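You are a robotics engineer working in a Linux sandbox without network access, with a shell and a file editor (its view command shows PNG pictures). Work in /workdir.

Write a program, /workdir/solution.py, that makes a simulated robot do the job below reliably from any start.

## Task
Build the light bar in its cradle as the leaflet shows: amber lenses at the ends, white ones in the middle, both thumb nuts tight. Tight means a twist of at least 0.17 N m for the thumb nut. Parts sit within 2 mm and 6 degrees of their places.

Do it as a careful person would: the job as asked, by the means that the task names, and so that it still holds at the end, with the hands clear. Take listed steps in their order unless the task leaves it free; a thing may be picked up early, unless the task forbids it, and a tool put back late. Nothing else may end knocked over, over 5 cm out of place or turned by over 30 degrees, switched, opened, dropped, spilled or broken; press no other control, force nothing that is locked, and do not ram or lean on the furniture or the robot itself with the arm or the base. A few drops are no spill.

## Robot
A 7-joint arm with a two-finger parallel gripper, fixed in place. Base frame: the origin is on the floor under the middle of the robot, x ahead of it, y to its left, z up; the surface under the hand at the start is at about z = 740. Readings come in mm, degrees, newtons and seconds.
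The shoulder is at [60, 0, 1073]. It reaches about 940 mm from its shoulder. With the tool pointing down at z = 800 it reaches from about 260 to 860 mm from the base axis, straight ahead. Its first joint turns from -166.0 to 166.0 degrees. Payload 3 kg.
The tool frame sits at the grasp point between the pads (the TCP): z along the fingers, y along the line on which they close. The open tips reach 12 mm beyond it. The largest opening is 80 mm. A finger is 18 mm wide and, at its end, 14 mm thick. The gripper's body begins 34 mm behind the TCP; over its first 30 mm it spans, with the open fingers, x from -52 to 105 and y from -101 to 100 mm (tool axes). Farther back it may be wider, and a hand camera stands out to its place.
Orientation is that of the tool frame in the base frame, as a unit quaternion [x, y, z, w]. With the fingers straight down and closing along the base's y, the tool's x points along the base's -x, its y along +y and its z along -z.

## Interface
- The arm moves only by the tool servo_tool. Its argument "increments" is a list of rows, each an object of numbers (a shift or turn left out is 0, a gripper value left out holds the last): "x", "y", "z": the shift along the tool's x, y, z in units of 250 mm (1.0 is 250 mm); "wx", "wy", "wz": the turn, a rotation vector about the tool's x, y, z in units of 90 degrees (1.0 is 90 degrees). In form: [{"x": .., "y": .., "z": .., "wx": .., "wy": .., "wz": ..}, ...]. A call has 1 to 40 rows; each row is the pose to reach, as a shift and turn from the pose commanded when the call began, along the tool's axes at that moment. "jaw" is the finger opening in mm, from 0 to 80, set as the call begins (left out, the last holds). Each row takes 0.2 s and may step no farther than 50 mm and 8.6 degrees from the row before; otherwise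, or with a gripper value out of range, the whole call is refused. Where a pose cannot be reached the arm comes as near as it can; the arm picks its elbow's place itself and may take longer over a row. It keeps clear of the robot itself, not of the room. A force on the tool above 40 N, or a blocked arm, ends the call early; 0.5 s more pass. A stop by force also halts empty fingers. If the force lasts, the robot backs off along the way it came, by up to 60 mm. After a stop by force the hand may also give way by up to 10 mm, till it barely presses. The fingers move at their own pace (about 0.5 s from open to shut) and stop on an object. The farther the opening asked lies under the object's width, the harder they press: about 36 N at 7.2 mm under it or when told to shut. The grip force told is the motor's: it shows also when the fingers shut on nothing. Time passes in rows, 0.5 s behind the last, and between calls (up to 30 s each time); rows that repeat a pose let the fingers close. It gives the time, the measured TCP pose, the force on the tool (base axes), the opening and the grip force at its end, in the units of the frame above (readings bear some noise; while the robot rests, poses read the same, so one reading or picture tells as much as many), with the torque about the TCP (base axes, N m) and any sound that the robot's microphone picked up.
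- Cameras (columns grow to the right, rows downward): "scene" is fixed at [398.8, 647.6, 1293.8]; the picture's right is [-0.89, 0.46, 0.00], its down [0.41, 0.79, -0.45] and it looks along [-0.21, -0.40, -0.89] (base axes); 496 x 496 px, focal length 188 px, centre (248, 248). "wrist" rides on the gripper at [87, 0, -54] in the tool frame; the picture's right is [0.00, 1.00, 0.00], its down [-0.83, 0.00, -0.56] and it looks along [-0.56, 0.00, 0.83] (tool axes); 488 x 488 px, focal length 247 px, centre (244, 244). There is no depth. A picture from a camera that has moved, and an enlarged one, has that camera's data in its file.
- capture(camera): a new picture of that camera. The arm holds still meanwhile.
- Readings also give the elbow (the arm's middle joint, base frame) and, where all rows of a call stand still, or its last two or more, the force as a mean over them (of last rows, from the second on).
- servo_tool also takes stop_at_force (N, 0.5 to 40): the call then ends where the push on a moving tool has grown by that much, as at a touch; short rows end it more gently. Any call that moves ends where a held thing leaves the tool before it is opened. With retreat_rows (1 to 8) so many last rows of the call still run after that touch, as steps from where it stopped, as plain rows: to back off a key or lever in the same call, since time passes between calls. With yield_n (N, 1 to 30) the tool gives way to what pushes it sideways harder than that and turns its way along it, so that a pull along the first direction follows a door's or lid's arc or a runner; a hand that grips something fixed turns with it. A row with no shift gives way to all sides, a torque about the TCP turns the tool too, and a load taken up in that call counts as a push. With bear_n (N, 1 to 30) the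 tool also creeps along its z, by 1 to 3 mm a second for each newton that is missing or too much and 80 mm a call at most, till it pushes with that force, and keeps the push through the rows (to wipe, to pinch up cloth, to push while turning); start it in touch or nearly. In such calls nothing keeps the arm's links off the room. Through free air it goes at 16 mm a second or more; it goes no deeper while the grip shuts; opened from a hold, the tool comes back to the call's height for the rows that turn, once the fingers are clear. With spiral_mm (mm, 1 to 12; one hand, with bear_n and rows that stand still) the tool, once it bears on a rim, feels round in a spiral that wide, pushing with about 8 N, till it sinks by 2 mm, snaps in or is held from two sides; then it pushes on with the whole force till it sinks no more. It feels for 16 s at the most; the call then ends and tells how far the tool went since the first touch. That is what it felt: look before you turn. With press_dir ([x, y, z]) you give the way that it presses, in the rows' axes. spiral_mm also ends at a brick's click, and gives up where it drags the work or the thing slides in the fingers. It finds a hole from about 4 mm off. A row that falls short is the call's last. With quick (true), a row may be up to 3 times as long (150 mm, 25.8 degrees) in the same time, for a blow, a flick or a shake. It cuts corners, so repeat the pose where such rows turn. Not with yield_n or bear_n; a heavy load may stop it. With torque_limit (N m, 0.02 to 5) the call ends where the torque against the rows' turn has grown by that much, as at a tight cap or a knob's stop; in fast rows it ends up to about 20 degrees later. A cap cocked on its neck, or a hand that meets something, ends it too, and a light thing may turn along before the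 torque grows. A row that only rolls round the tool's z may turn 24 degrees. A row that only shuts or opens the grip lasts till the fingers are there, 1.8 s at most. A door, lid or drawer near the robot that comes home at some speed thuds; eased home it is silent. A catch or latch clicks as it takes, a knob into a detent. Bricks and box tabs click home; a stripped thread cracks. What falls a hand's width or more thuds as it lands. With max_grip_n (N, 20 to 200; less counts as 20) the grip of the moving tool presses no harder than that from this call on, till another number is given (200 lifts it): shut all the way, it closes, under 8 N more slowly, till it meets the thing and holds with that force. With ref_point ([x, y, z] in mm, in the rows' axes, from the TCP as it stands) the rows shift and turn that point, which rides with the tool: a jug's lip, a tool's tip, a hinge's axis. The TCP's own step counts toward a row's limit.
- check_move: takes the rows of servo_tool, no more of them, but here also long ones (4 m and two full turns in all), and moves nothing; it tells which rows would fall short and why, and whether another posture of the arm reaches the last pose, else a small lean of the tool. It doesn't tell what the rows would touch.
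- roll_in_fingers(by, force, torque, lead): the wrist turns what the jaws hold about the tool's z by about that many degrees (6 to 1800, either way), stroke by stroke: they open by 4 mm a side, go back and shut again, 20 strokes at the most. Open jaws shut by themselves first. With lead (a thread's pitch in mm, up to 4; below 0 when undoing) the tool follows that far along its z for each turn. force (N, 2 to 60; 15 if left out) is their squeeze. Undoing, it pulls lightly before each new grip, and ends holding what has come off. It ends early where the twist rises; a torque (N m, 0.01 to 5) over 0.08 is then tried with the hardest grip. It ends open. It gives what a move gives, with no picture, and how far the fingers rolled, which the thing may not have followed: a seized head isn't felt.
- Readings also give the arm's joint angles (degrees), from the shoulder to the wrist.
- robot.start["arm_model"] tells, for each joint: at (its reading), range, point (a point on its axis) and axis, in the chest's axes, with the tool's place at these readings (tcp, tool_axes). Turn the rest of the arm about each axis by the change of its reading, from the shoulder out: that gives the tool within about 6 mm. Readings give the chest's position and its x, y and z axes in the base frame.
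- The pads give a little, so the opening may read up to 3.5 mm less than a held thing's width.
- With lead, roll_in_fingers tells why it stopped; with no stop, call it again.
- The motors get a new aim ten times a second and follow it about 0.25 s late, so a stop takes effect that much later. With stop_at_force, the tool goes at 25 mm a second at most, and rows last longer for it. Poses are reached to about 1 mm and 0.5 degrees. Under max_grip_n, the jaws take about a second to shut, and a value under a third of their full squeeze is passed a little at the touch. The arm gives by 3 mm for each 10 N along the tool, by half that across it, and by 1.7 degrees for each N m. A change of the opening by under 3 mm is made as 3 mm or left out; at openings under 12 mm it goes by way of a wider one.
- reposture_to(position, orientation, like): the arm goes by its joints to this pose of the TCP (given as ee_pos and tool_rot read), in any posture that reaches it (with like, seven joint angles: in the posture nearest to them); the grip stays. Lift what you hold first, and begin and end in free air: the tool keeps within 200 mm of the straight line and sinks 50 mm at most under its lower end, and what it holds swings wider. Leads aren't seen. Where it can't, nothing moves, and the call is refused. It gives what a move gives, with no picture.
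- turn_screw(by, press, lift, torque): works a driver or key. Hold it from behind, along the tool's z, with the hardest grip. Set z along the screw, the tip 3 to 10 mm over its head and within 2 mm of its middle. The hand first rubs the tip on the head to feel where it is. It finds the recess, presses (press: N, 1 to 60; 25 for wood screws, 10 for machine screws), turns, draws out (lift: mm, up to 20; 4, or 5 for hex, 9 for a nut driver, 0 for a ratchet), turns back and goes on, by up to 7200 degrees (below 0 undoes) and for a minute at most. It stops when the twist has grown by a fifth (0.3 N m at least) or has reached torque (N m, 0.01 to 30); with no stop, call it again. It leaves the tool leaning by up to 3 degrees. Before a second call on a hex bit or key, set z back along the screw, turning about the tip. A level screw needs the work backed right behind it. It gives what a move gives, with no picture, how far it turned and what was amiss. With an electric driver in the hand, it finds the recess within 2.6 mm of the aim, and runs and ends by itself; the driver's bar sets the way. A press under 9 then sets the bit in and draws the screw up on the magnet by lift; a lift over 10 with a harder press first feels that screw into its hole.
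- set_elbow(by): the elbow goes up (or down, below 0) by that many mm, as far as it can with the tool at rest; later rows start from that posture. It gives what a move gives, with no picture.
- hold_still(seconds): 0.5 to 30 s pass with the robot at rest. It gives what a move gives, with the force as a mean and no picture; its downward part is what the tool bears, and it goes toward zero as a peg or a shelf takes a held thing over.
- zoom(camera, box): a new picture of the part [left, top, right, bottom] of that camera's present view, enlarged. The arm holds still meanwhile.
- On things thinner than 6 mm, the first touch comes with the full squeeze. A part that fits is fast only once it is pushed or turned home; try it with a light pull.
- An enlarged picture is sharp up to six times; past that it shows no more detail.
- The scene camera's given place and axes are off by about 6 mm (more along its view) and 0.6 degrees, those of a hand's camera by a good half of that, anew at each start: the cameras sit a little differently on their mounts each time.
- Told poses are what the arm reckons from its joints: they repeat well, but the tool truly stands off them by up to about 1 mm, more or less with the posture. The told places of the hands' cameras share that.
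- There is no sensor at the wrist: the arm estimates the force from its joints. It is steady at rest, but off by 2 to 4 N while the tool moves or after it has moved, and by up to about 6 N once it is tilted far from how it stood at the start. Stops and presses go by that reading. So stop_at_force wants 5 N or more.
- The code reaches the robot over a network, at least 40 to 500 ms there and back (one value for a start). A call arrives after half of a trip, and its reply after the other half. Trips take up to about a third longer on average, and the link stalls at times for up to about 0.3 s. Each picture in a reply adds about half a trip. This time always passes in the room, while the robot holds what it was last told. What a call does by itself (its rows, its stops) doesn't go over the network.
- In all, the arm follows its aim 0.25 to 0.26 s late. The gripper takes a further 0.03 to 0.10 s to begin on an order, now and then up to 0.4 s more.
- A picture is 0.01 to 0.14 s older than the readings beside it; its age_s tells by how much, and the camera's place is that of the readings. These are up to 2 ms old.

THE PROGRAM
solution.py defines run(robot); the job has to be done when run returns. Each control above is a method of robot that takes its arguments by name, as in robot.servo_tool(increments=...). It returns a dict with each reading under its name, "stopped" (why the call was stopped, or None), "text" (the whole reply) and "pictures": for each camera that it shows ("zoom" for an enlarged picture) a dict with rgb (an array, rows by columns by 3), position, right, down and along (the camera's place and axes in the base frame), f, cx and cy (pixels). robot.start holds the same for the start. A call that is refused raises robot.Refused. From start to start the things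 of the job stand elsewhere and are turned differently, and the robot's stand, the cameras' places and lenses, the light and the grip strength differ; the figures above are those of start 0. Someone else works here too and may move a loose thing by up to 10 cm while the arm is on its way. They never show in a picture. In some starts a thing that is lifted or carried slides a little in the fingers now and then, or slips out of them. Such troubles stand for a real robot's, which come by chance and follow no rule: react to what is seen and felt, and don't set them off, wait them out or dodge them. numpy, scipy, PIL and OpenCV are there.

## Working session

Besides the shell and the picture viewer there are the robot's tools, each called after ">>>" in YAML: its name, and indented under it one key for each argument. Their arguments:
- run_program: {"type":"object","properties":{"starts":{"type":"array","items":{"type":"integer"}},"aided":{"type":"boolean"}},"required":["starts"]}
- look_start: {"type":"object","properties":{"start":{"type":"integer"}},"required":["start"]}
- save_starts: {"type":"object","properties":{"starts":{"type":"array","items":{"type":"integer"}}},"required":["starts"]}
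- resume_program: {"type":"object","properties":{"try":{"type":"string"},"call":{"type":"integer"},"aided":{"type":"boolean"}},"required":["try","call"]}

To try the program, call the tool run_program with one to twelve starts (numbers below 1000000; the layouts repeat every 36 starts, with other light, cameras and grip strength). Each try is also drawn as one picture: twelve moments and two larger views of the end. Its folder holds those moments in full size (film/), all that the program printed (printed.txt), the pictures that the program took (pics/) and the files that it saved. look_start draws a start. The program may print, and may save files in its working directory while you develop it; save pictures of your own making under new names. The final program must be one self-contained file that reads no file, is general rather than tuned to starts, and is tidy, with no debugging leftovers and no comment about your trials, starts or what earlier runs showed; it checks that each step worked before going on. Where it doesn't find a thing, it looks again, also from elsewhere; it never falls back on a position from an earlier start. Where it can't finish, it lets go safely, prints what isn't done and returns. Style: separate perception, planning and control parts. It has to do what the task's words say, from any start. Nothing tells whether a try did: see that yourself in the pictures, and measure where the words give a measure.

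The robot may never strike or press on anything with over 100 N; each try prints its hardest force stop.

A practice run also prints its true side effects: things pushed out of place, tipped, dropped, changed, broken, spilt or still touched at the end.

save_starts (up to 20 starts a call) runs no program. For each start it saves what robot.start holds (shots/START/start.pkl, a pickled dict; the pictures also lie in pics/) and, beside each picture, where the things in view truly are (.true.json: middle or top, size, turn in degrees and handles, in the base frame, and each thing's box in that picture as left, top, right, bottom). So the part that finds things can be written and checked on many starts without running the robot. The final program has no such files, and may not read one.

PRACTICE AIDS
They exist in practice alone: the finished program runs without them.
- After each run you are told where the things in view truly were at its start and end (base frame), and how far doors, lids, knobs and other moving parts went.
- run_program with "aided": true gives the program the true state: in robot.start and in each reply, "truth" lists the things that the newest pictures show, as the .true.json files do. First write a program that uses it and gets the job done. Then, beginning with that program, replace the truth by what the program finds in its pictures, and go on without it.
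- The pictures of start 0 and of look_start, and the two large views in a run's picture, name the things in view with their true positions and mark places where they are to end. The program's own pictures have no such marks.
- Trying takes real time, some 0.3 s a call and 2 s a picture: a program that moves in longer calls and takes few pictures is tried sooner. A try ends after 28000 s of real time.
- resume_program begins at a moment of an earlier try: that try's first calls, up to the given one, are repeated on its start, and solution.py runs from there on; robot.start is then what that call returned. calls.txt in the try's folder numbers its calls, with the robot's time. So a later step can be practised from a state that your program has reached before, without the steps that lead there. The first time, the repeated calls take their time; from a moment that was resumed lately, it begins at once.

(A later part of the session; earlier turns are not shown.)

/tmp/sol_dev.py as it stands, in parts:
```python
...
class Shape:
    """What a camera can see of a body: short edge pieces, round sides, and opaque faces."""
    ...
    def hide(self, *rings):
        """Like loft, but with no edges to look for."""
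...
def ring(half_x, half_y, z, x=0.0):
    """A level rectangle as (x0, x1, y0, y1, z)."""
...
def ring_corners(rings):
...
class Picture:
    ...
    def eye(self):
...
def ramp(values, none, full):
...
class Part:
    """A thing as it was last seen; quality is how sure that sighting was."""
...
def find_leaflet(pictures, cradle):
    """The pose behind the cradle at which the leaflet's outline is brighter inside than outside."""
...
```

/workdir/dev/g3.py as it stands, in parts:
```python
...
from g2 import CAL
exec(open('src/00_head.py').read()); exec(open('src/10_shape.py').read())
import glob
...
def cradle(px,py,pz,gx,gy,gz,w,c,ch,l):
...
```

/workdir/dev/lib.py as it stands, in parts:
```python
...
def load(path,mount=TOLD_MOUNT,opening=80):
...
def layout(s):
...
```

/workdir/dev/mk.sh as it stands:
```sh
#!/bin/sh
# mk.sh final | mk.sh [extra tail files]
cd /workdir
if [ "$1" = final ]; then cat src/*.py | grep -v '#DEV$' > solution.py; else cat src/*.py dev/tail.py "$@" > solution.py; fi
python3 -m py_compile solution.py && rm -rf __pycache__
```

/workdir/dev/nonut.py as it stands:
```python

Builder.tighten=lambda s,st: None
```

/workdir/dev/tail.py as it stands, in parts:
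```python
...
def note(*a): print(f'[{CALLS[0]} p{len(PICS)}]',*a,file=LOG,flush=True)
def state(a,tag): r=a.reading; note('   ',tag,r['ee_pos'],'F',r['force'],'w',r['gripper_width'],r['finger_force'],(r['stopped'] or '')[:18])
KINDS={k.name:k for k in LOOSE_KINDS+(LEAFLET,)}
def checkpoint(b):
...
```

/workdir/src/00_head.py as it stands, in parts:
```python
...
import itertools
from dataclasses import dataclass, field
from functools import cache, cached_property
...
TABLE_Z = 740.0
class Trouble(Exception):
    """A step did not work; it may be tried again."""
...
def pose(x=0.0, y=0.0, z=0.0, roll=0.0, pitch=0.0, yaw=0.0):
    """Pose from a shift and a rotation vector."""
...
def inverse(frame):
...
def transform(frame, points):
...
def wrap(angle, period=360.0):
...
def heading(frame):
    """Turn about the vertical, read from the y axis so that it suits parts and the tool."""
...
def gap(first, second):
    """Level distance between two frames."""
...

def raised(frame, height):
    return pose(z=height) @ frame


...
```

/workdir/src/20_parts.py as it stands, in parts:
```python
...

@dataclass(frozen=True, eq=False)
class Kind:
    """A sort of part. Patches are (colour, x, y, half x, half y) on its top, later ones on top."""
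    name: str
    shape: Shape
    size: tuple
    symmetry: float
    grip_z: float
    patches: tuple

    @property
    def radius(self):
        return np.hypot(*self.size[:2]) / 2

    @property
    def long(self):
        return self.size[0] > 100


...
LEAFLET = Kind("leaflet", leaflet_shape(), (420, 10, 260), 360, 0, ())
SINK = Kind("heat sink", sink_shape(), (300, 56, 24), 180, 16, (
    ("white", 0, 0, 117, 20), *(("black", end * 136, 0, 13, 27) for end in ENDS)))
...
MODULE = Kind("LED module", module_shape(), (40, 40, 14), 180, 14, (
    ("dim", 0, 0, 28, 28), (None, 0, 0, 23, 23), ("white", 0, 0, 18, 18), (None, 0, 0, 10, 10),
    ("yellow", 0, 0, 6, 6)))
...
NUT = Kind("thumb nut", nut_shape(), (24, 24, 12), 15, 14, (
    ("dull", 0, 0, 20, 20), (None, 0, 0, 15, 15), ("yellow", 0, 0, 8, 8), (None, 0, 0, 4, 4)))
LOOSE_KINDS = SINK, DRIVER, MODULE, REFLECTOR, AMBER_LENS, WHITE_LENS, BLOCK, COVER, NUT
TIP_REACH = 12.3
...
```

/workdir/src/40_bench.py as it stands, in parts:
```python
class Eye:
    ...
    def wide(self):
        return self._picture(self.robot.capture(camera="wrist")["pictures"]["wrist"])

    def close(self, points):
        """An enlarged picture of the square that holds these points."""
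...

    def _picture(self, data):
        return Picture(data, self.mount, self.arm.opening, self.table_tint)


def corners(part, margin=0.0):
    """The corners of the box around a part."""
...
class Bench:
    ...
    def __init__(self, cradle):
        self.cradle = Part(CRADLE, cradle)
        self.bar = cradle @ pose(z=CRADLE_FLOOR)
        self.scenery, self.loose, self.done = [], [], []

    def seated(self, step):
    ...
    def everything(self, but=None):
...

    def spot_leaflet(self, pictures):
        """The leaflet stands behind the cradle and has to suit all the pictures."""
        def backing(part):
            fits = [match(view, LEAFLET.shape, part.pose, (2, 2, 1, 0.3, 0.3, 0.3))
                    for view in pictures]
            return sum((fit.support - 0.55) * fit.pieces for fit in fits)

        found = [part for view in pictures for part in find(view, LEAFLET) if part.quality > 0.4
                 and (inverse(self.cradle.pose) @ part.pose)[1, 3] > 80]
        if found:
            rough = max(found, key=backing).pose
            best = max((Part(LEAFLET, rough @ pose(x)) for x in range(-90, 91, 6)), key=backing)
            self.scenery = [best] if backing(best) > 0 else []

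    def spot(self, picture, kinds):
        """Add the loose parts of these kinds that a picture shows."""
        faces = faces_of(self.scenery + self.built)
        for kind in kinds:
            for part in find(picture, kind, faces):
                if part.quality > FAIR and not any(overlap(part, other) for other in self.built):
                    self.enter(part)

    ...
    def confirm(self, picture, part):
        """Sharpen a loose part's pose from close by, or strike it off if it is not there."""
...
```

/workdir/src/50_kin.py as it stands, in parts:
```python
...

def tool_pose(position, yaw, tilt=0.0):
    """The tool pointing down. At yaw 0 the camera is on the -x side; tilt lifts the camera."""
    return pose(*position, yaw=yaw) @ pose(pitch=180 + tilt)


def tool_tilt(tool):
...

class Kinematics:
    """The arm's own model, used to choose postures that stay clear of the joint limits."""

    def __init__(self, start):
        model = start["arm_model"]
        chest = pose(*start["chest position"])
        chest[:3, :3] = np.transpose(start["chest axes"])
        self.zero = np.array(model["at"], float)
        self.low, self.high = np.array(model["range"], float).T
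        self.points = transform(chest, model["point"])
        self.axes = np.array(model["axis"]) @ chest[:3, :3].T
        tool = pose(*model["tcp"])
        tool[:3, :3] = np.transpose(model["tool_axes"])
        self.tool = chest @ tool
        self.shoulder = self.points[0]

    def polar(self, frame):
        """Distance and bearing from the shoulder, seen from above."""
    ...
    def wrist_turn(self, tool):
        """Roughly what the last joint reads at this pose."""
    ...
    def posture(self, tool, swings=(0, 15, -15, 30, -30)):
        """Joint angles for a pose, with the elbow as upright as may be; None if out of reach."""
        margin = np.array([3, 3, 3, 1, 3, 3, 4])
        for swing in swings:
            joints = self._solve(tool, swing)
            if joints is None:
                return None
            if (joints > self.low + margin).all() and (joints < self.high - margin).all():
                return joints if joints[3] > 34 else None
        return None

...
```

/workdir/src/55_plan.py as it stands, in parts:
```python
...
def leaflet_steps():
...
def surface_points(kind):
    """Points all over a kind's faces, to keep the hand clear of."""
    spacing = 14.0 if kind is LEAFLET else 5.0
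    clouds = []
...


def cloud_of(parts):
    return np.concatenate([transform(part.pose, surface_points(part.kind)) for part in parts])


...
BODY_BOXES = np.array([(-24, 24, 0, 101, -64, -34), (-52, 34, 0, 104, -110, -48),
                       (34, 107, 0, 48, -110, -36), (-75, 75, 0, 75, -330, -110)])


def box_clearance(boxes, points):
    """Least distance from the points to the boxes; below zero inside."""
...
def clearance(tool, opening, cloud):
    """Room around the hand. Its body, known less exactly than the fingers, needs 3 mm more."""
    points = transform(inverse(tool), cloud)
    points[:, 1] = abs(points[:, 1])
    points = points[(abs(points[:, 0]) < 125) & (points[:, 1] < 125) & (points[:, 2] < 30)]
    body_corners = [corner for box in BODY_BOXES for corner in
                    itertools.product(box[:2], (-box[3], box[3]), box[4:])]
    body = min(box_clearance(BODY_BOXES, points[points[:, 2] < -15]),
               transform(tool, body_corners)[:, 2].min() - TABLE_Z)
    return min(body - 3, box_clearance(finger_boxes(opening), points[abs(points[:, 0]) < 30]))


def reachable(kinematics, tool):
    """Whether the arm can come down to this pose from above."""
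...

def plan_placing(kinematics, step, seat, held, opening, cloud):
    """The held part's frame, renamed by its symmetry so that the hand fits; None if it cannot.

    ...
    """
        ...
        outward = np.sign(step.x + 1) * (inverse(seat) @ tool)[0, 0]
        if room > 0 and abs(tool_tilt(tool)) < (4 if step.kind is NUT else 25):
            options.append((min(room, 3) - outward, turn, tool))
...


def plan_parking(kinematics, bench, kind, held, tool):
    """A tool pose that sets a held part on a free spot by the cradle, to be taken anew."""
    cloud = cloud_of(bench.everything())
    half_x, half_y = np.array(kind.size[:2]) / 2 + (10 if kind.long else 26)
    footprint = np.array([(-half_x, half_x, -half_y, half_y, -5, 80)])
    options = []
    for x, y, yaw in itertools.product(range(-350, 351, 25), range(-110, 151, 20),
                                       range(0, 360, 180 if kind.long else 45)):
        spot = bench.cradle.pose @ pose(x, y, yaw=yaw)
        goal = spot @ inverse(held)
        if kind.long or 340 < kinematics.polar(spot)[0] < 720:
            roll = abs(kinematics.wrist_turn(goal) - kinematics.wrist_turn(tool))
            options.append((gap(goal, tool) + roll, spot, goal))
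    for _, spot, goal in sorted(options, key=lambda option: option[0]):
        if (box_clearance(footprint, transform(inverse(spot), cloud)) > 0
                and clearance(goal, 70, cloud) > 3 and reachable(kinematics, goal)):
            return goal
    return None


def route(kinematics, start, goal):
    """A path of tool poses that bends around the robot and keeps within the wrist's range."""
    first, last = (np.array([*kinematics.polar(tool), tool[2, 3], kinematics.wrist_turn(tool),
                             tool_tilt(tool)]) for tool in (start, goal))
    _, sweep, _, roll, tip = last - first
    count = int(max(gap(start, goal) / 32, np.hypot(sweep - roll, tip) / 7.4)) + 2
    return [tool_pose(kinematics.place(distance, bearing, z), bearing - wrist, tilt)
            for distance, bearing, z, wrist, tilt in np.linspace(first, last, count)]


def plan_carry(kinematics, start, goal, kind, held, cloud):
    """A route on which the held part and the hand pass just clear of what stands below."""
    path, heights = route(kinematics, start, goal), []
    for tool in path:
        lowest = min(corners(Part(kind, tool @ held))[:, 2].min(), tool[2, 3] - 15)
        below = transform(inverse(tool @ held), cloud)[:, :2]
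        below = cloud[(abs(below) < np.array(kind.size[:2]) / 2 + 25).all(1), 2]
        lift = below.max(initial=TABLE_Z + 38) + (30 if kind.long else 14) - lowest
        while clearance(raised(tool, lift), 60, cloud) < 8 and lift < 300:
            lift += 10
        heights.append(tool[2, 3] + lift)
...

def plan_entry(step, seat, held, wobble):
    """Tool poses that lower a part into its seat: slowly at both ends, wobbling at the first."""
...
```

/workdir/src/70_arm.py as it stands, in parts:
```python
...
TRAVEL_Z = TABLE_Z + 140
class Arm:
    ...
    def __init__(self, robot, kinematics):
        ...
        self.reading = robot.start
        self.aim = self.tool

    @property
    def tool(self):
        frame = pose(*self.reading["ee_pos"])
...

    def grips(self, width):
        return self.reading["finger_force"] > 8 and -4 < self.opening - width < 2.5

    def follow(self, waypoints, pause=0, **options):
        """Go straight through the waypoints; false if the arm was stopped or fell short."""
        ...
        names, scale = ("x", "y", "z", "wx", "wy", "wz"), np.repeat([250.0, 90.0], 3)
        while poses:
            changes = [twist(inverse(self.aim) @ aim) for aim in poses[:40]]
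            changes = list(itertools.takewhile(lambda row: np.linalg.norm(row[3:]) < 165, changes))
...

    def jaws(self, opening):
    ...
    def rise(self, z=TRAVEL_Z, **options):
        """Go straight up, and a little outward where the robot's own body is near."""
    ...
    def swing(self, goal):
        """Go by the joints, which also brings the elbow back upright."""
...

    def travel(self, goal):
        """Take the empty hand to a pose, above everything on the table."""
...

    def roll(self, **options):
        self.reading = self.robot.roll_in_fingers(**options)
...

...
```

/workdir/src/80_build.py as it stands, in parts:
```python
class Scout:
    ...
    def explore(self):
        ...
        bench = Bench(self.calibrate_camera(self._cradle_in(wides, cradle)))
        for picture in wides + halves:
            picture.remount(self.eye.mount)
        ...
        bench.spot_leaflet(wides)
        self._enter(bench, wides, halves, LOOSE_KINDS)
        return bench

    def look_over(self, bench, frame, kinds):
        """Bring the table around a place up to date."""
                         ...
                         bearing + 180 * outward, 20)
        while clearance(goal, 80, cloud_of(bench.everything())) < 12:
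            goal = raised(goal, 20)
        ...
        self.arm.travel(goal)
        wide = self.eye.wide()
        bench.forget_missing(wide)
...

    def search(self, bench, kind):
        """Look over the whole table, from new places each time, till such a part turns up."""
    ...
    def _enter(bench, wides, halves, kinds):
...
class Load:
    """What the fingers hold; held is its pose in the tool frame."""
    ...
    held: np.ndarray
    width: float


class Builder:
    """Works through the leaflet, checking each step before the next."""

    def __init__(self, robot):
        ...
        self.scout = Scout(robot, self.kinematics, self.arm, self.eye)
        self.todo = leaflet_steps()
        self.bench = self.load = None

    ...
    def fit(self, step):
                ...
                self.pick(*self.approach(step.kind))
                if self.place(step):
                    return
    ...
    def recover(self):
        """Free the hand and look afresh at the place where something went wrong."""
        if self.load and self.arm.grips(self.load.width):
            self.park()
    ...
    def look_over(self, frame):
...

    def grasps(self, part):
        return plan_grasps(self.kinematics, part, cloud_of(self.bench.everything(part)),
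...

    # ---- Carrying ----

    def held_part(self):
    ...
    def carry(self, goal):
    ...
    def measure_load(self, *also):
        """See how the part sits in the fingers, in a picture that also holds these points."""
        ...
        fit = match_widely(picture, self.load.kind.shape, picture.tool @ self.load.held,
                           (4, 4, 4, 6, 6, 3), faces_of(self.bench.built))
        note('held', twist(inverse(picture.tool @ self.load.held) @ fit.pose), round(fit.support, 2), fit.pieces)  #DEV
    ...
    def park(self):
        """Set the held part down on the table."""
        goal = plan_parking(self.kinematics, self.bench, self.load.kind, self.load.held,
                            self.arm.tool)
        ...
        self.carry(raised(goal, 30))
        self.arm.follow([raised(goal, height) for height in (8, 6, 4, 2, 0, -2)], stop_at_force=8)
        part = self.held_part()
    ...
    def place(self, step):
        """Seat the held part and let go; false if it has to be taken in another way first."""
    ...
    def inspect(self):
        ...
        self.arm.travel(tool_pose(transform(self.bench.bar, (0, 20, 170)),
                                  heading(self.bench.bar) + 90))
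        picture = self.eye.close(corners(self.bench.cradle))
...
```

View /workdir/view/a.png

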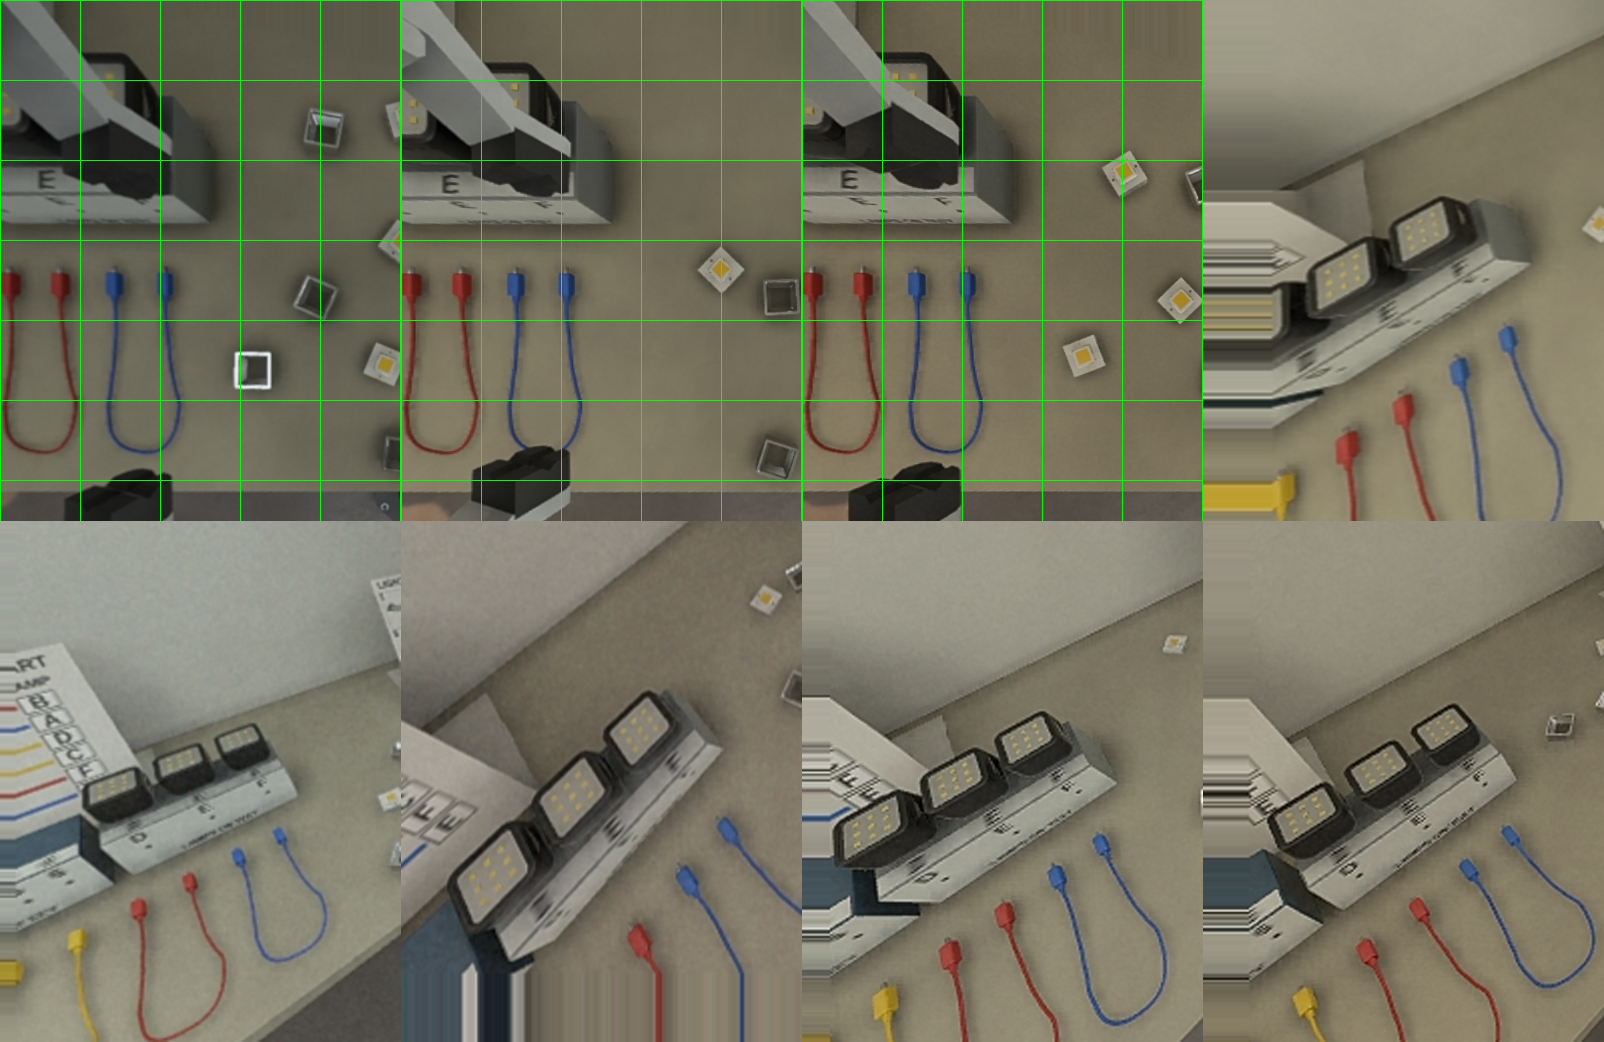

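```bash
cd /workdir && cat > dev/ed.py <<'EOF'
def sub(p,old,new):
    p='/workdir/src/'+p; s=open(p).read(); assert s.count(old)==1,(p,s.count(old),old[:60]); open(p,'w').write(s.replace(old,new))
def span(p,a,b,new):
    p='/workdir/src/'+p; s=open(p).read(); i=s.index(a); j=s.index(b,i) if b else len(s); open(p,'w').write(s[:i]+new+s[j:])
EOF
cd dev; python3 - <<'EOF'
from ed import *
sub('20_parts.py','''@dataclass(frozen=True, eq=False)
class Kind:''','''def surroundings_shape():
    """What bounds the work place, seen from its cradle: the next rig and the side wall."""
    shape = Shape().hide((-640, -532, 118, 245, 0), (-640, -532, 118, 245, 75),
                         (-640, -545, 145, 245, 140), (-640, -545, 244, 245, 141))
    return shape.hide((565, 566, -215, 480, 0), (565, 566, -215, 480, 200))


@dataclass(frozen=True, eq=False)
class Kind:''')
sub('20_parts.py','SINK = Kind(','SURROUNDINGS = Kind("surroundings", surroundings_shape(), (1100, 0, 0), 360, 0, ())\nSINK = Kind(')
span('40_bench.py','    def spot_leaflet','    def spot(','')
sub('40_bench.py','''        self.scenery, self.loose, self.done = [], [], []''','''        self.scenery, self.loose, self.done = [Part(SURROUNDINGS, cradle)], [], []''')
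s=open('/workdir/src/40_bench.py').read().replace('self._picture(','self.picture(').replace('def _picture','def picture'); open('/workdir/src/40_bench.py','w').write(s)
span('80_build.py','        for picture in wides + halves:','        self._enter(bench, wides, halves, LOOSE_KINDS)','''        wides, halves = ([self.eye.picture(view.data) for view in views] for views in (wides, halves))
        leaflet = find_leaflet(wides, bench.cradle.pose)
        bench.scenery += [leaflet] if leaflet.quality > 10 else []
''')
span('50_kin.py','def tool_pose','class Kinematics','''def tool_pose(position, yaw, tilt=0.0, side=0.0):
    """The tool pointing down. At yaw 0 the camera is on the -x side.

    Tilt lifts the camera; side lifts one finger above the other.
    """
    return pose(*position, yaw=yaw) @ pose(roll=side) @ pose(pitch=180 + tilt)


def tool_leans(tool):
    """The tilt and the side of a tool pose."""
    return np.degrees([np.arctan2(tool[2, 0], -tool[2, 2]), np.arcsin(tool[2, 1])])


''')
sub('50_kin.py','''        self.shoulder = self.points[0]
''','''        self.shoulder, elbow, wrist = self.points[[0, 3, 5]]
        self.stretch = np.linalg.norm(elbow - self.shoulder) + np.linalg.norm(wrist - elbow)
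        self.wrist = transform(inverse(self.tool), wrist)
''')
sub('50_kin.py','''        margin = np.array([3, 3, 3, 1, 3, 3, 4])
''','''        x, y, z = transform(inverse(tool), self.shoulder)
        if np.hypot(np.hypot(x, y) - np.hypot(*self.wrist[:2]), z - self.wrist[2]) > self.stretch:
            return None
        margin = np.array([3, 3, 3, 1, 3, 3, 4])
''')
sub('55_plan.py','14.0 if kind is LEAFLET else 5.0','12.0 if kind.size[0] > 400 else 5.0')
sub('55_plan.py','''def cloud_of(parts):
    return np.concatenate([transform(part.pose, surface_points(part.kind)) for part in parts])
''','''def cloud_of(parts, near=None):
    cloud = np.concatenate([transform(part.pose, surface_points(part.kind)) for part in parts])
    return cloud if near is None else cloud[np.hypot(*(cloud[:, :2] - near[:2, 3]).T) < 280]
''')
sub('55_plan.py','''    body_corners = [corner for box in BODY_BOXES for corner in
                    itertools.product(box[:2], (-box[3], box[3]), box[4:])]
''','')
sub('55_plan.py','transform(tool, body_corners)','transform(tool, BODY_CORNERS)')
sub('55_plan.py','''-330, -110)])
''','''-330, -110)])
BODY_CORNERS = np.array([corner for box in BODY_BOXES for corner in
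                         itertools.product(box[:2], (-box[3], box[3]), box[4:])])
''')
span('55_plan.py','@dataclass\nclass Grasp','def plan_placing','''def lifted_clear(tools, opening, cloud, room):
    """The least lift that leaves this much room around the hand at all of these poses."""
    lift = 0
    while lift < 300 and any(clearance(raised(tool, lift), opening, cloud) < room for tool in tools):
        lift += 10
    return lift


@dataclass
class Grasp:
    """A way to take a part. One that is not square to it only serves to move it elsewhere."""
    tool: np.ndarray
    width: float
    square: bool
    cost: float
    opening: float = 0.0


def grasp_effort(kind, turn, tilt, side, shift, lift):
    """Least for an upright hand that closes across the bar, in the middle of the part."""
    skew = 0 if kind is NUT else abs(wrap(turn, 90))
    if shift and (skew > 15 or kind is NUT or kind.size[turn % 180 in (75, 90, 105)] < 30):
        return np.inf
    return (abs(tilt) + 8 * (tilt < 0) + 3 * abs(side) + abs(shift) + 1.5 * lift
            + 25 * bool(turn % kind.symmetry) + {0: 0, 15: 35, 30: 55, 45: 40}[skew])


@cache
def grasp_options(kind):
    """All ways to take a part, in its own frame, easiest first."""
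    points, options = surface_points(kind), []
    wall = kind.size[2] - 4 * (kind is MODULE)
    for turn, shift in itertools.product(range(0, 360, 180 if kind.long else 15), (0, 8, -8)):
        frame = pose(yaw=turn) @ pose(shift)
        local = abs(transform(inverse(frame), points))
        width = 2 * local[local[:, 0] < 12, 1].max()
        tips = ring_corners([ring(9, width / 2 + out, TIP_REACH) for out in (0, 21)]).reshape(-1, 3)
        for tilt, side, lift in itertools.product((0, 10, -10, 20, -20, 30, -30, 40),
                                                  (0, 4, -4, 9, -9, 16, -16), (0, 4.5)):
            cost = grasp_effort(kind, turn, tilt, side, shift, lift)
            tool = frame @ tool_pose((0, 0, 0), 0, tilt, side) @ pose(z=-5)
            heights = transform(tool, tips)[:, 2]
            lift += max(kind.grip_z - tool[2, 3], 1.7 - heights.min())
            if cost < np.inf and lift + heights[:4].reshape(2, 2).min(1).max() < wall - 3.5:
                options.append(Grasp(raised(tool, lift), width, kind is NUT or turn % 90 == 0, cost))
    return sorted(options, key=lambda option: option.cost)


def plan_grasp(kinematics, part, cloud, now, failed):
    """The easiest grasp within reach: roomy, near the present pose, and unlike those that failed."""
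    best = None
    for option in grasp_options(part.kind):
        if best and option.cost + 50 / 7 >= best.cost:
            break
        tool = pose(*part.pose[:3, 3], yaw=heading(part.pose)) @ option.tool
        cost = option.cost + 0.02 * abs(kinematics.wrist_turn(tool) - kinematics.wrist_turn(now))
        cost += min(angle_between(tool, now) / 4, 2)
        cost += 30 * sum(gap(tool, other) < 20 and angle_between(tool, other) < 8 for other in failed)
        for slack in 7, 3.5:
            opening = option.width + 2 * slack
            room = min(clearance(tool, opening, cloud), slack)
            if room > 1 and not (best and best.cost <= cost + 50 / room):
                if reachable(kinematics, tool):
                    best = Grasp(tool, option.width, option.square, cost + 50 / room, opening)
            if not -3 < room < slack:
                break
    return best


''')
sub('55_plan.py','''        if room > 0 and abs(tool_tilt(tool)) < (4 if step.kind is NUT else 25):''','''        if room > 0 and (abs(tool_leans(tool)) < (25, 7)).all():''')
span('55_plan.py','def plan_parking','def plan_entry','''def plan_parking(kinematics, bench, kind, held, tool):
    """A free spot by the cradle where a held part can be set down, to be taken anew."""
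    cloud = cloud_of(bench.everything())
    half_x, half_y = np.array(kind.size[:2]) / 2 + (10 if kind.long else 26)
    footprint = np.array([(-half_x, half_x, -half_y, half_y, -5, 80)])
    options = []
    for x, y, yaw in itertools.product(range(-400, 401, 25), range(-150, 151, 20),
                                       range(0, 360, 180 if kind.long else 45)):
        spot = bench.cradle.pose @ pose(x, y, yaw=yaw)
        goal = spot @ inverse(held)
        if kind.long or 340 < kinematics.polar(spot)[0] < 720:
            roll = abs(kinematics.wrist_turn(goal) - kinematics.wrist_turn(tool))
            options.append((gap(goal, tool) + roll, spot, goal))
    free = (spot for _, spot, goal in sorted(options, key=lambda option: option[0])
            if box_clearance(footprint, transform(inverse(spot), cloud)) > 0
            and clearance(goal, 70, cloud) > 3 and reachable(kinematics, goal))

    def effort(spot):
        grasp = plan_grasp(kinematics, Part(kind, spot), cloud, spot @ inverse(held), [])
        return grasp.cost + gap(spot, tool) / 50 if grasp else np.inf

    return min(itertools.islice(free, 20), key=effort, default=None)


def route(kinematics, start, goal, inward=0.0):
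    """A path of tool poses that bends around the robot and keeps within the wrist's range."""
    first, last = (np.array([*kinematics.polar(tool), tool[2, 3], kinematics.wrist_turn(tool),
                             *tool_leans(tool)]) for tool in (start, goal))
    _, sweep, _, roll, *leans = last - first
    count = int(max(gap(start, goal) / 32, np.linalg.norm([sweep - roll, *leans]) / 7.4)) + 2
    rows = np.linspace(first, last, count)
    rows[:, 0] -= inward * np.sin(np.linspace(0, np.pi, count)) * ramp(rows[:, 0], 350, 500)
    return [tool_pose(kinematics.place(distance, bearing, z), bearing - wrist, tilt, side)
            for distance, bearing, z, wrist, tilt, side in rows]


def plan_carry(kinematics, start, goal, kind, held, cloud):
    """A low route on which the held part and the hand pass just clear of what stands below."""
    options = []
    for inward in 0, min(gap(start, goal) / 4, 100):
        path, heights = route(kinematics, start, goal, inward), []
        for tool in path:
            lowest = min(corners(Part(kind, tool @ held))[:, 2].min(), tool[2, 3] - 15)
            below = transform(inverse(tool @ held), cloud)[:, :2]
            below = cloud[(abs(below) < np.array(kind.size[:2]) / 2 + 25).all(1), 2]
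            lift = below.max(initial=TABLE_Z + 38) + (30 if kind.long else 14) - lowest
            heights.append(tool[2, 3] + lift + lifted_clear([raised(tool, lift)], 60, cloud, 8))
        heights[-1] = max(heights[-1], goal[2, 3])
        heights = ndimage.grey_dilation(heights, structure=[-40, -20, 0, 0, 0, -20, -40],
                                        mode="nearest")
        options.append((heights.max() + inward / 20,
                        [raised(tool, z - tool[2, 3]) for tool, z in zip(path, heights)]))
    return min(options, key=lambda option: option[0])[1] + [goal]


''')
sub('00_head.py','''def raised(frame''','''def angle_between(first, second):
    cosine = (np.sum(first[:3, :3] * second[:3, :3]) - 1) / 2
    return float(np.degrees(np.arccos(np.clip(cosine, -1, 1))))


def raised(frame''')
# arm
sub('70_arm.py','''        self.aim = self.tool

    @property
    def tool''','''        self.aim, self.asked_opening = self.tool, self.opening

    @property
    def tool''')
span('70_arm.py','    def grips','    def follow','''    @property
    def holding(self):
        return self.opening - self.asked_opening > 4

''')
sub('70_arm.py','''        while poses:
''','''        self.asked_opening = options.get("jaw", self.asked_opening)
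        while poses:
''')
span('70_arm.py','    def travel','    def roll','''    def travel(self, goal, cloud=np.zeros((0, 3))):
        """Take the empty hand to a pose, passing well above the points of the cloud."""
        distance, bearing = self.kinematics.polar(goal)
        above = goal.copy()
        above[:3, 3] = self.kinematics.place(max(distance, 320), bearing, TRAVEL_Z)
        path = route(self.kinematics, raised(self.aim, TRAVEL_Z - self.aim[2, 3]), above)
        height = TRAVEL_Z + lifted_clear(path, 80, cloud, 22)
        above[2, 3] = max(height, goal[2, 3])
        self.rise(height)
        if not (self.swing(above) or self.follow(route(self.kinematics, self.aim, above))):
            return False
        return np.allclose(above, goal) and self.opening > 75 or self.follow([goal], jaw=80.0)

''')
sub('70_arm.py','''        self.aim = self.tool
        return self.reading["stopped"] or ""''','''        self.aim, self.asked_opening = self.tool, self.opening
        return self.reading["stopped"] or ""''')
sub('55_plan.py','(abs(points[:, 0]) < 125) & (points[:, 1] < 125) & (points[:, 2] < 30)','(abs(points[:, 0]) < 135) & (points[:, 1] < 135) & (points[:, 2] < 40)')
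sub('55_plan.py','points[points[:, 2] < -15]','points[points[:, 2] < -5]')
sub('55_plan.py','abs(points[:, 0]) < 30]','abs(points[:, 0]) < 35]')
# build
span('80_build.py','        while clearance(goal, 80','        wide = self.eye.wide()','''        self.arm.travel(goal, cloud_of(bench.everything()))
''')
sub('80_build.py','''        self.arm.travel(goal, cloud_of(bench.everything()))
''','''        cloud = cloud_of(bench.everything())
        self.arm.travel(raised(goal, lifted_clear([goal], 80, cloud, 12)), cloud)
''')
span('80_build.py','    def grasps(self, part):','    # ---- Carrying','''    def grasp_for(self, part):
        cloud = cloud_of(self.bench.everything(part), near=part.pose)
        return plan_grasp(self.kinematics, part, cloud, self.arm.tool, self.failed)

    def choose(self, kind):
        """Of the surest sightings of this kind, the one that is easiest to take, and its grasp."""
        if not any(part.kind is kind for part in self.bench.loose):
            self.scout.search(self.bench, kind)
        parts = sorted((part for part in self.bench.loose if part.kind is kind),
                       key=lambda part: -part.quality)
        parts = parts[:sum(step.kind is kind for step in self.todo)]
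        return min(((part, self.grasp_for(part)) for part in parts),
                   key=lambda pair: pair[1].cost if pair[1] else np.inf)

    def approach(self, kind):
        """Hover over a part and see it from close by. Gives the part and the grasp for it."""
        for _ in range(6):
            part, grasp = self.choose(kind)
            if grasp and self.hover(grasp, 90 if kind.long else 55):
                if self.bench.confirm(self.eye.close(corners(part, 25)), part):
                    grasp = self.grasp_for(part)
                    if grasp and angle_between(self.arm.tool, grasp.tool) < 8:
                        return part, grasp
                    continue
            self.look_over(part.pose)
        raise Trouble(f"no {kind.name} can be got at")

    def hover(self, grasp, height):
        cloud, goal = cloud_of(self.bench.everything()), raised(grasp.tool, height)
        arrived = self.arm.travel(raised(goal, lifted_clear([goal], 80, cloud, 6)), cloud)
        self.failed += [] if arrived else [grasp.tool]
        return arrived

    def pick(self, part, grasp):
        note('grasp', part.pose[:2, 3], round(self.kinematics.polar(part.pose)[0]), 'leans', tool_leans(grasp.tool).round(), round(grasp.opening), round(grasp.cost), grasp.square)  #DEV
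        self.failed.append(grasp.tool)
        path = [raised(grasp.tool, height) for height in (42, 4, 2, 0)]
        if not self.arm.follow(path, jaw=grasp.opening, stop_at_force=8):
            if np.linalg.norm(self.arm.tool[:3, 3] - grasp.tool[:3, 3]) > 2.5:
                raise Trouble("the fingers did not get down to the part")
            self.arm.follow([raised(self.arm.tool, 1.5)])
        squeeze = (grasp.width if grasp.square else min(part.kind.size[:2])) - 10
        self.arm.jaws(squeeze) or self.arm.jaws(squeeze)
        state(self.arm, 'shut')  #DEV
        if not self.arm.holding or self.arm.opening > grasp.width + 3:
            raise Trouble("the fingers did not close on the part")
        self.failed.pop()
        self.bench.loose.remove(part)
        self.load = Load(part.kind, inverse(self.arm.tool) @ part.pose, self.arm.opening, grasp.square)

''')
s=open('/workdir/src/80_build.py').read().replace('self.arm.grips(self.load.width)','self.arm.holding'); open('/workdir/src/80_build.py','w').write(s)
sub('80_build.py','''    width: float


class Builder''','''    width: float
    square: bool


class Builder''')
sub('80_build.py','self.todo = leaflet_steps()','self.todo, self.failed = leaflet_steps(), []')
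sub('80_build.py','if self.place(step):','if self.load.square and self.place(step):')
span('80_build.py','        goal = plan_parking','        self.arm.follow([raised(goal, height) for height in (8, 6','''        spot = plan_parking(self.kinematics, self.bench, self.load.kind, self.load.held,
                            self.arm.tool)
        if spot is None:
            raise Trouble("there is no room to set the part down")
        note('!! park', spot[:3, 3])  #DEV
        self.carry(raised(spot, 30) @ inverse(self.load.held))
        with suppress(Trouble):
            self.measure_load()
        goal = pose(*spot[:3, 3], yaw=heading(self.held_part().pose)) @ inverse(self.load.held)
''')
sub('00_head.py','from dataclasses','from contextlib import suppress\nfrom dataclasses')
sub('80_build.py','(4, 4, 4, 6, 6, 3), faces_of','(4, 4, 4, 6, 6, 3 if self.load.square else 10),\n                           faces_of')
sub('80_build.py','''heading(self.bench.bar) + 90))''','''heading(self.bench.bar) + 90), cloud_of(self.bench.everything()))''')
EOF
sed -i 's/LOOSE_KINDS+(LEAFLET,)/LOOSE_KINDS+(LEAFLET,SURROUNDINGS)/' tail.py
cat > t10.py <<'EOF'
from lib import *
t=time.time(); print([len(grasp_options(k)) for k in LOOSE_KINDS],[grasp_options(k)[0].width for k in LOOSE_KINDS],time.time()-t)
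for s in map(int,sys.argv[1:]) if sys.argv[1:] else range(36):
    K,B=layout(s); line=f'{s}'; t=time.time(); now=tool_pose(transform(B.cradle.pose,(0,0,140)),heading(B.cradle.pose))
    for step in leaflet_steps():
        c=[p for p in B.loose if p.kind is step.kind]
        if c:
            gs=[(plan_grasp(K,p,cloud_of(B.everything(p),p.pose),now,[]),p) for p in c]; g,p=min(gs,key=lambda x:x[0].cost if x[0] else 1e9); B.loose.remove(p)
            if g is None: line+=f' | NOGRASP {step} r{K.polar(p.pose)[0]:.0f}'
            else:
                cloud=cloud_of(B.everything()); held=inverse(g.tool)@p.pose; h=plan_placing(K,step,B.seated(step).pose,held,g.width,cloud) if g.square else None
                if g.cost>32 or h is None or abs(tool_leans(g.tool)[1])>1 or p.kind.long and g.cost>20: line+=f' | {step.kind.name[:8]} r{K.polar(p.pose)[0]:.0f} {tool_leans(g.tool).round().astype(int)} y{wrap(heading(g.tool)-heading(p.pose),180):.0f} z{g.tool[2,3]-740:.0f} room{clearance(g.tool,g.opening,cloud):.1f} c{g.cost:.0f}'
                if h is None:
                    spot=plan_parking(K,B,p.kind,held,g.tool); line+=' NOPARK' if spot is None else f' park{plan_grasp(K,Part(p.kind,spot),cloud,now,[]).cost:.0f}'
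                    if spot is None: continue
                    h=held; goal=raised(spot,30)@inverse(h)
                else: goal=raised(B.seated(step).pose,max(step.entry+28,52))@inverse(h)
                path=plan_carry(K,g.tool,goal,p.kind,h,cloud); now=goal
                bad=sum(K.posture(x) is None for x in path)
                if bad or max(x[2,3] for x in path)>900: line+=f' | PATH {step} bad{bad} z{max(x[2,3] for x in path):.0f}'
        B.done.append(step)
    print(line,f'{time.time()-t:.0f}s',flush=True)
EOF
time python3 t10.py
```

```text
[480, 4576, 1088, 2880, 1536, 1536, 4032, 672, 960] [np.float64(56.0), np.float64(44.0), np.float64(40.0), np.float64(42.0), np.float64(42.0), np.float64(42.0), np.float64(48.0), np.float64(56.0), np.float64(23.182999999999996)] 2.37681245803833
0 | LED modu r818 [-20   0] y0 z21 room5.4 c47 park11 | reflecto r839 [-20   0] y0 z16 room10.6 c40 | end bloc r621 [10  0] y-90 z26 room7.6 c57 park11 | NOGRASP window cover r657 4s
1 | reflecto r855 [-20   0] y0 z16 room6.8 c40 | window c r675 [ 0 -4] y0 z31 room3.6 c28 1s
2 | heat sin r278 [20  0] y0 z16 room26.1 c29 1s
3 1s
4 | LED modu r834 [20  0] y60 z16 room7.1 c114 park9 3s
5 1s
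6 | window c r543 [0 4] y0 z36 room7.7 c28 1s
7 | window c r618 [0 4] y0 z36 room6.8 c27 1s
8 | heat sin r282 [10  0] y0 z16 room42.3 c23 | PATH reflector at +45 mm bad0 z917 | window c r560 [0 4] y0 z31 room3.6 c28 1s
9 | heat sin r278 [20  0] y0 z16 room33.2 c29 | LED modu r399 [0 0] y-90 z18 room7.3 c42 park9 | reflecto r713 [20  0] y-90 z16 room4.4 c38 | window c r523 [0 4] y0 z36 room6.9 c28 3s
10 1s
11 | heat sin r348 [0 4] y0 z22 room6.1 c28 | PATH heat sink bad1 z830 | driver b r248 [20  0] y0 z18 room38.7 c41 3s
12 1s
13 | LED modu r575 [ 0 -4] y0 z17 room4.3 c28 | window c r657 [0 4] y0 z36 room7.8 c28 1s
14 | window c r590 [0 4] y0 z36 room7.9 c27 1s
15 | LED modu r844 [20  0] y0 z16 room4.6 c42 | window c r550 [0 4] y0 z36 room7.0 c28 1s
16 | end bloc r840 [-10 -16] y-15 z28 room20.0 c139 park10 2s
17 | LED modu r817 [-10   0] y-45 z15 room5.3 c95 park10 | reflecto r842 [20  0] y-90 z16 room37.1 c34 2s
18 | reflecto r803 [0 4] y0 z17 room3.9 c27 | PATH amber lens at -97 mm bad0 z919 | end bloc r500 [0 0] y-90 z26 room43.0 c38 park10 | window c r648 [ 0 -4] y0 z31 room7.9 c23 1s
19 | LED modu r843 [20  0] y0 z16 room37.1 c35 1s
20 1s
21 | LED modu r209 [30  0] y0 z17 room3.7 c47 park11 | window c r577 [ 0 -4] y0 z31 room6.6 c22 5s
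22 | LED modu r687 [0 0] y-90 z14 room4.8 c43 park8 | end bloc r645 [-20   0] y0 z26 room12.4 c41 park10 2s
23 | window c r531 [0 4] y0 z31 room4.3 c25 1s
24 | window c r647 [0 4] y0 z31 room3.7 c28 1s
25 | LED modu r640 [0 0] y90 z14 room9.4 c34 park10 | LED modu r722 [-20   0] y-90 z16 room4.4 c69 park10 | PATH LED module at +97 mm bad2 z908 | end bloc r692 [-30   0] y-90 z30 room5.2 c94 park11 | PATH end block at -137 mm bad0 z940 | window c r540 [0 4] y0 z36 room7.3 c29 4s
26 | heat sin r394 [0 4] y0 z22 room6.7 c27 | LED modu r803 [10  0] y-90 z15 room25.5 c49 park11 | window c r598 [0 4] y0 z31 room4.4 c26 2s
27 | LED modu r583 [20  0] y-45 z16 room2.0 c116 park11 | window c r514 [0 4] y0 z36 room6.2 c29 6s
28 | window c r515 [0 4] y0 z36 room7.5 c28 1s
29 | LED modu r663 [20  0] y0 z16 room3.7 c37 | reflecto r808 [0 4] y0 z17 room40.8 c21 | window c r620 [0 4] y0 z31 room4.3 c25 1s
30 | reflecto r862 [30  0] y-0 z17 room9.8 c52 park8 | window c r632 [0 4] y0 z36 room6.3 c28 2s
31 | LED modu r834 [10  0] y0 z15 room24.7 c33 | reflecto r823 [0 9] y0 z20 room22.1 c36 park10 1s
32 | LED modu r577 [0 0] y90 z14 room21.4 c34 park11 | window c r623 [0 0] y0 z36 room1.2 c49 2s
33 1s
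34 1s
35 | LED modu r849 [30  0] y-45 z17 room9.9 c109 park11 | window c r565 [0 4] y0 z36 room5.5 c30 3s
real	1m9.408s
user	1m8.204s
sys	0m1.342s
```

```bash
cd /workdir/dev; python3 - <<'EOF'
from ed import *
sub('55_plan.py','(0, 4, -4, 9, -9, 16, -16), (0, 4.5))','(0, 4, -4, 9, -9, 16, -16), (0, 4, 7))')
sub('55_plan.py','3 * abs(side) + abs(shift) + 1.5 * lift','4 * abs(side) + abs(shift) + 1.2 * lift')
sub('55_plan.py','needs 3 mm more','needs 2 mm more')
sub('55_plan.py','body - 3,','body - 2,')
sub('55_plan.py','if room > 1 and','if room > 0.5 and')
EOF
python3 t10.py 0 1 6 11 26 27 32 13; ./mk.sh dev/nonut.py
```

```text
[624, 6496, 1088, 3456, 1776, 1776, 6048, 996, 960] [np.float64(56.0), np.float64(44.0), np.float64(40.0), np.float64(42.0), np.float64(42.0), np.float64(42.0), np.float64(48.0), np.float64(56.0), np.float64(23.182999999999996)] 3.956178903579712
0 | LED modu r818 [-20   0] y0 z20 room5.9 c44 park11 | reflecto r839 [-20   0] y0 z16 room11.6 c40 | end bloc r621 [10  0] y-90 z30 room6.1 c55 park11 | window c r657 [0 0] y0 z38 room3.1 c27 5s
1 | reflecto r855 [-20   0] y0 z16 room7.8 c39 | window c r675 [ 0 -4] y0 z31 room4.6 c29 2s
6 | window c r543 [0 0] y0 z38 room4.7 c21 1s
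11 | driver b r248 [20  0] y0 z18 room39.7 c41 5s
26 | LED modu r803 [ 0 -4] y0 z17 room2.2 c44 | window c r598 [0 0] y0 z38 room5.3 c20 2s
27 | LED modu r583 [20  0] y-45 z16 room3.0 c107 park11 | window c r514 [0 0] y0 z38 room4.4 c22 7s
32 | LED modu r577 [0 0] y90 z14 room22.4 c34 park11 3s
13 | LED modu r575 [ 0 -4] y0 z17 room5.3 c30 | window c r657 [0 0] y0 z38 room4.7 c21 2s
```

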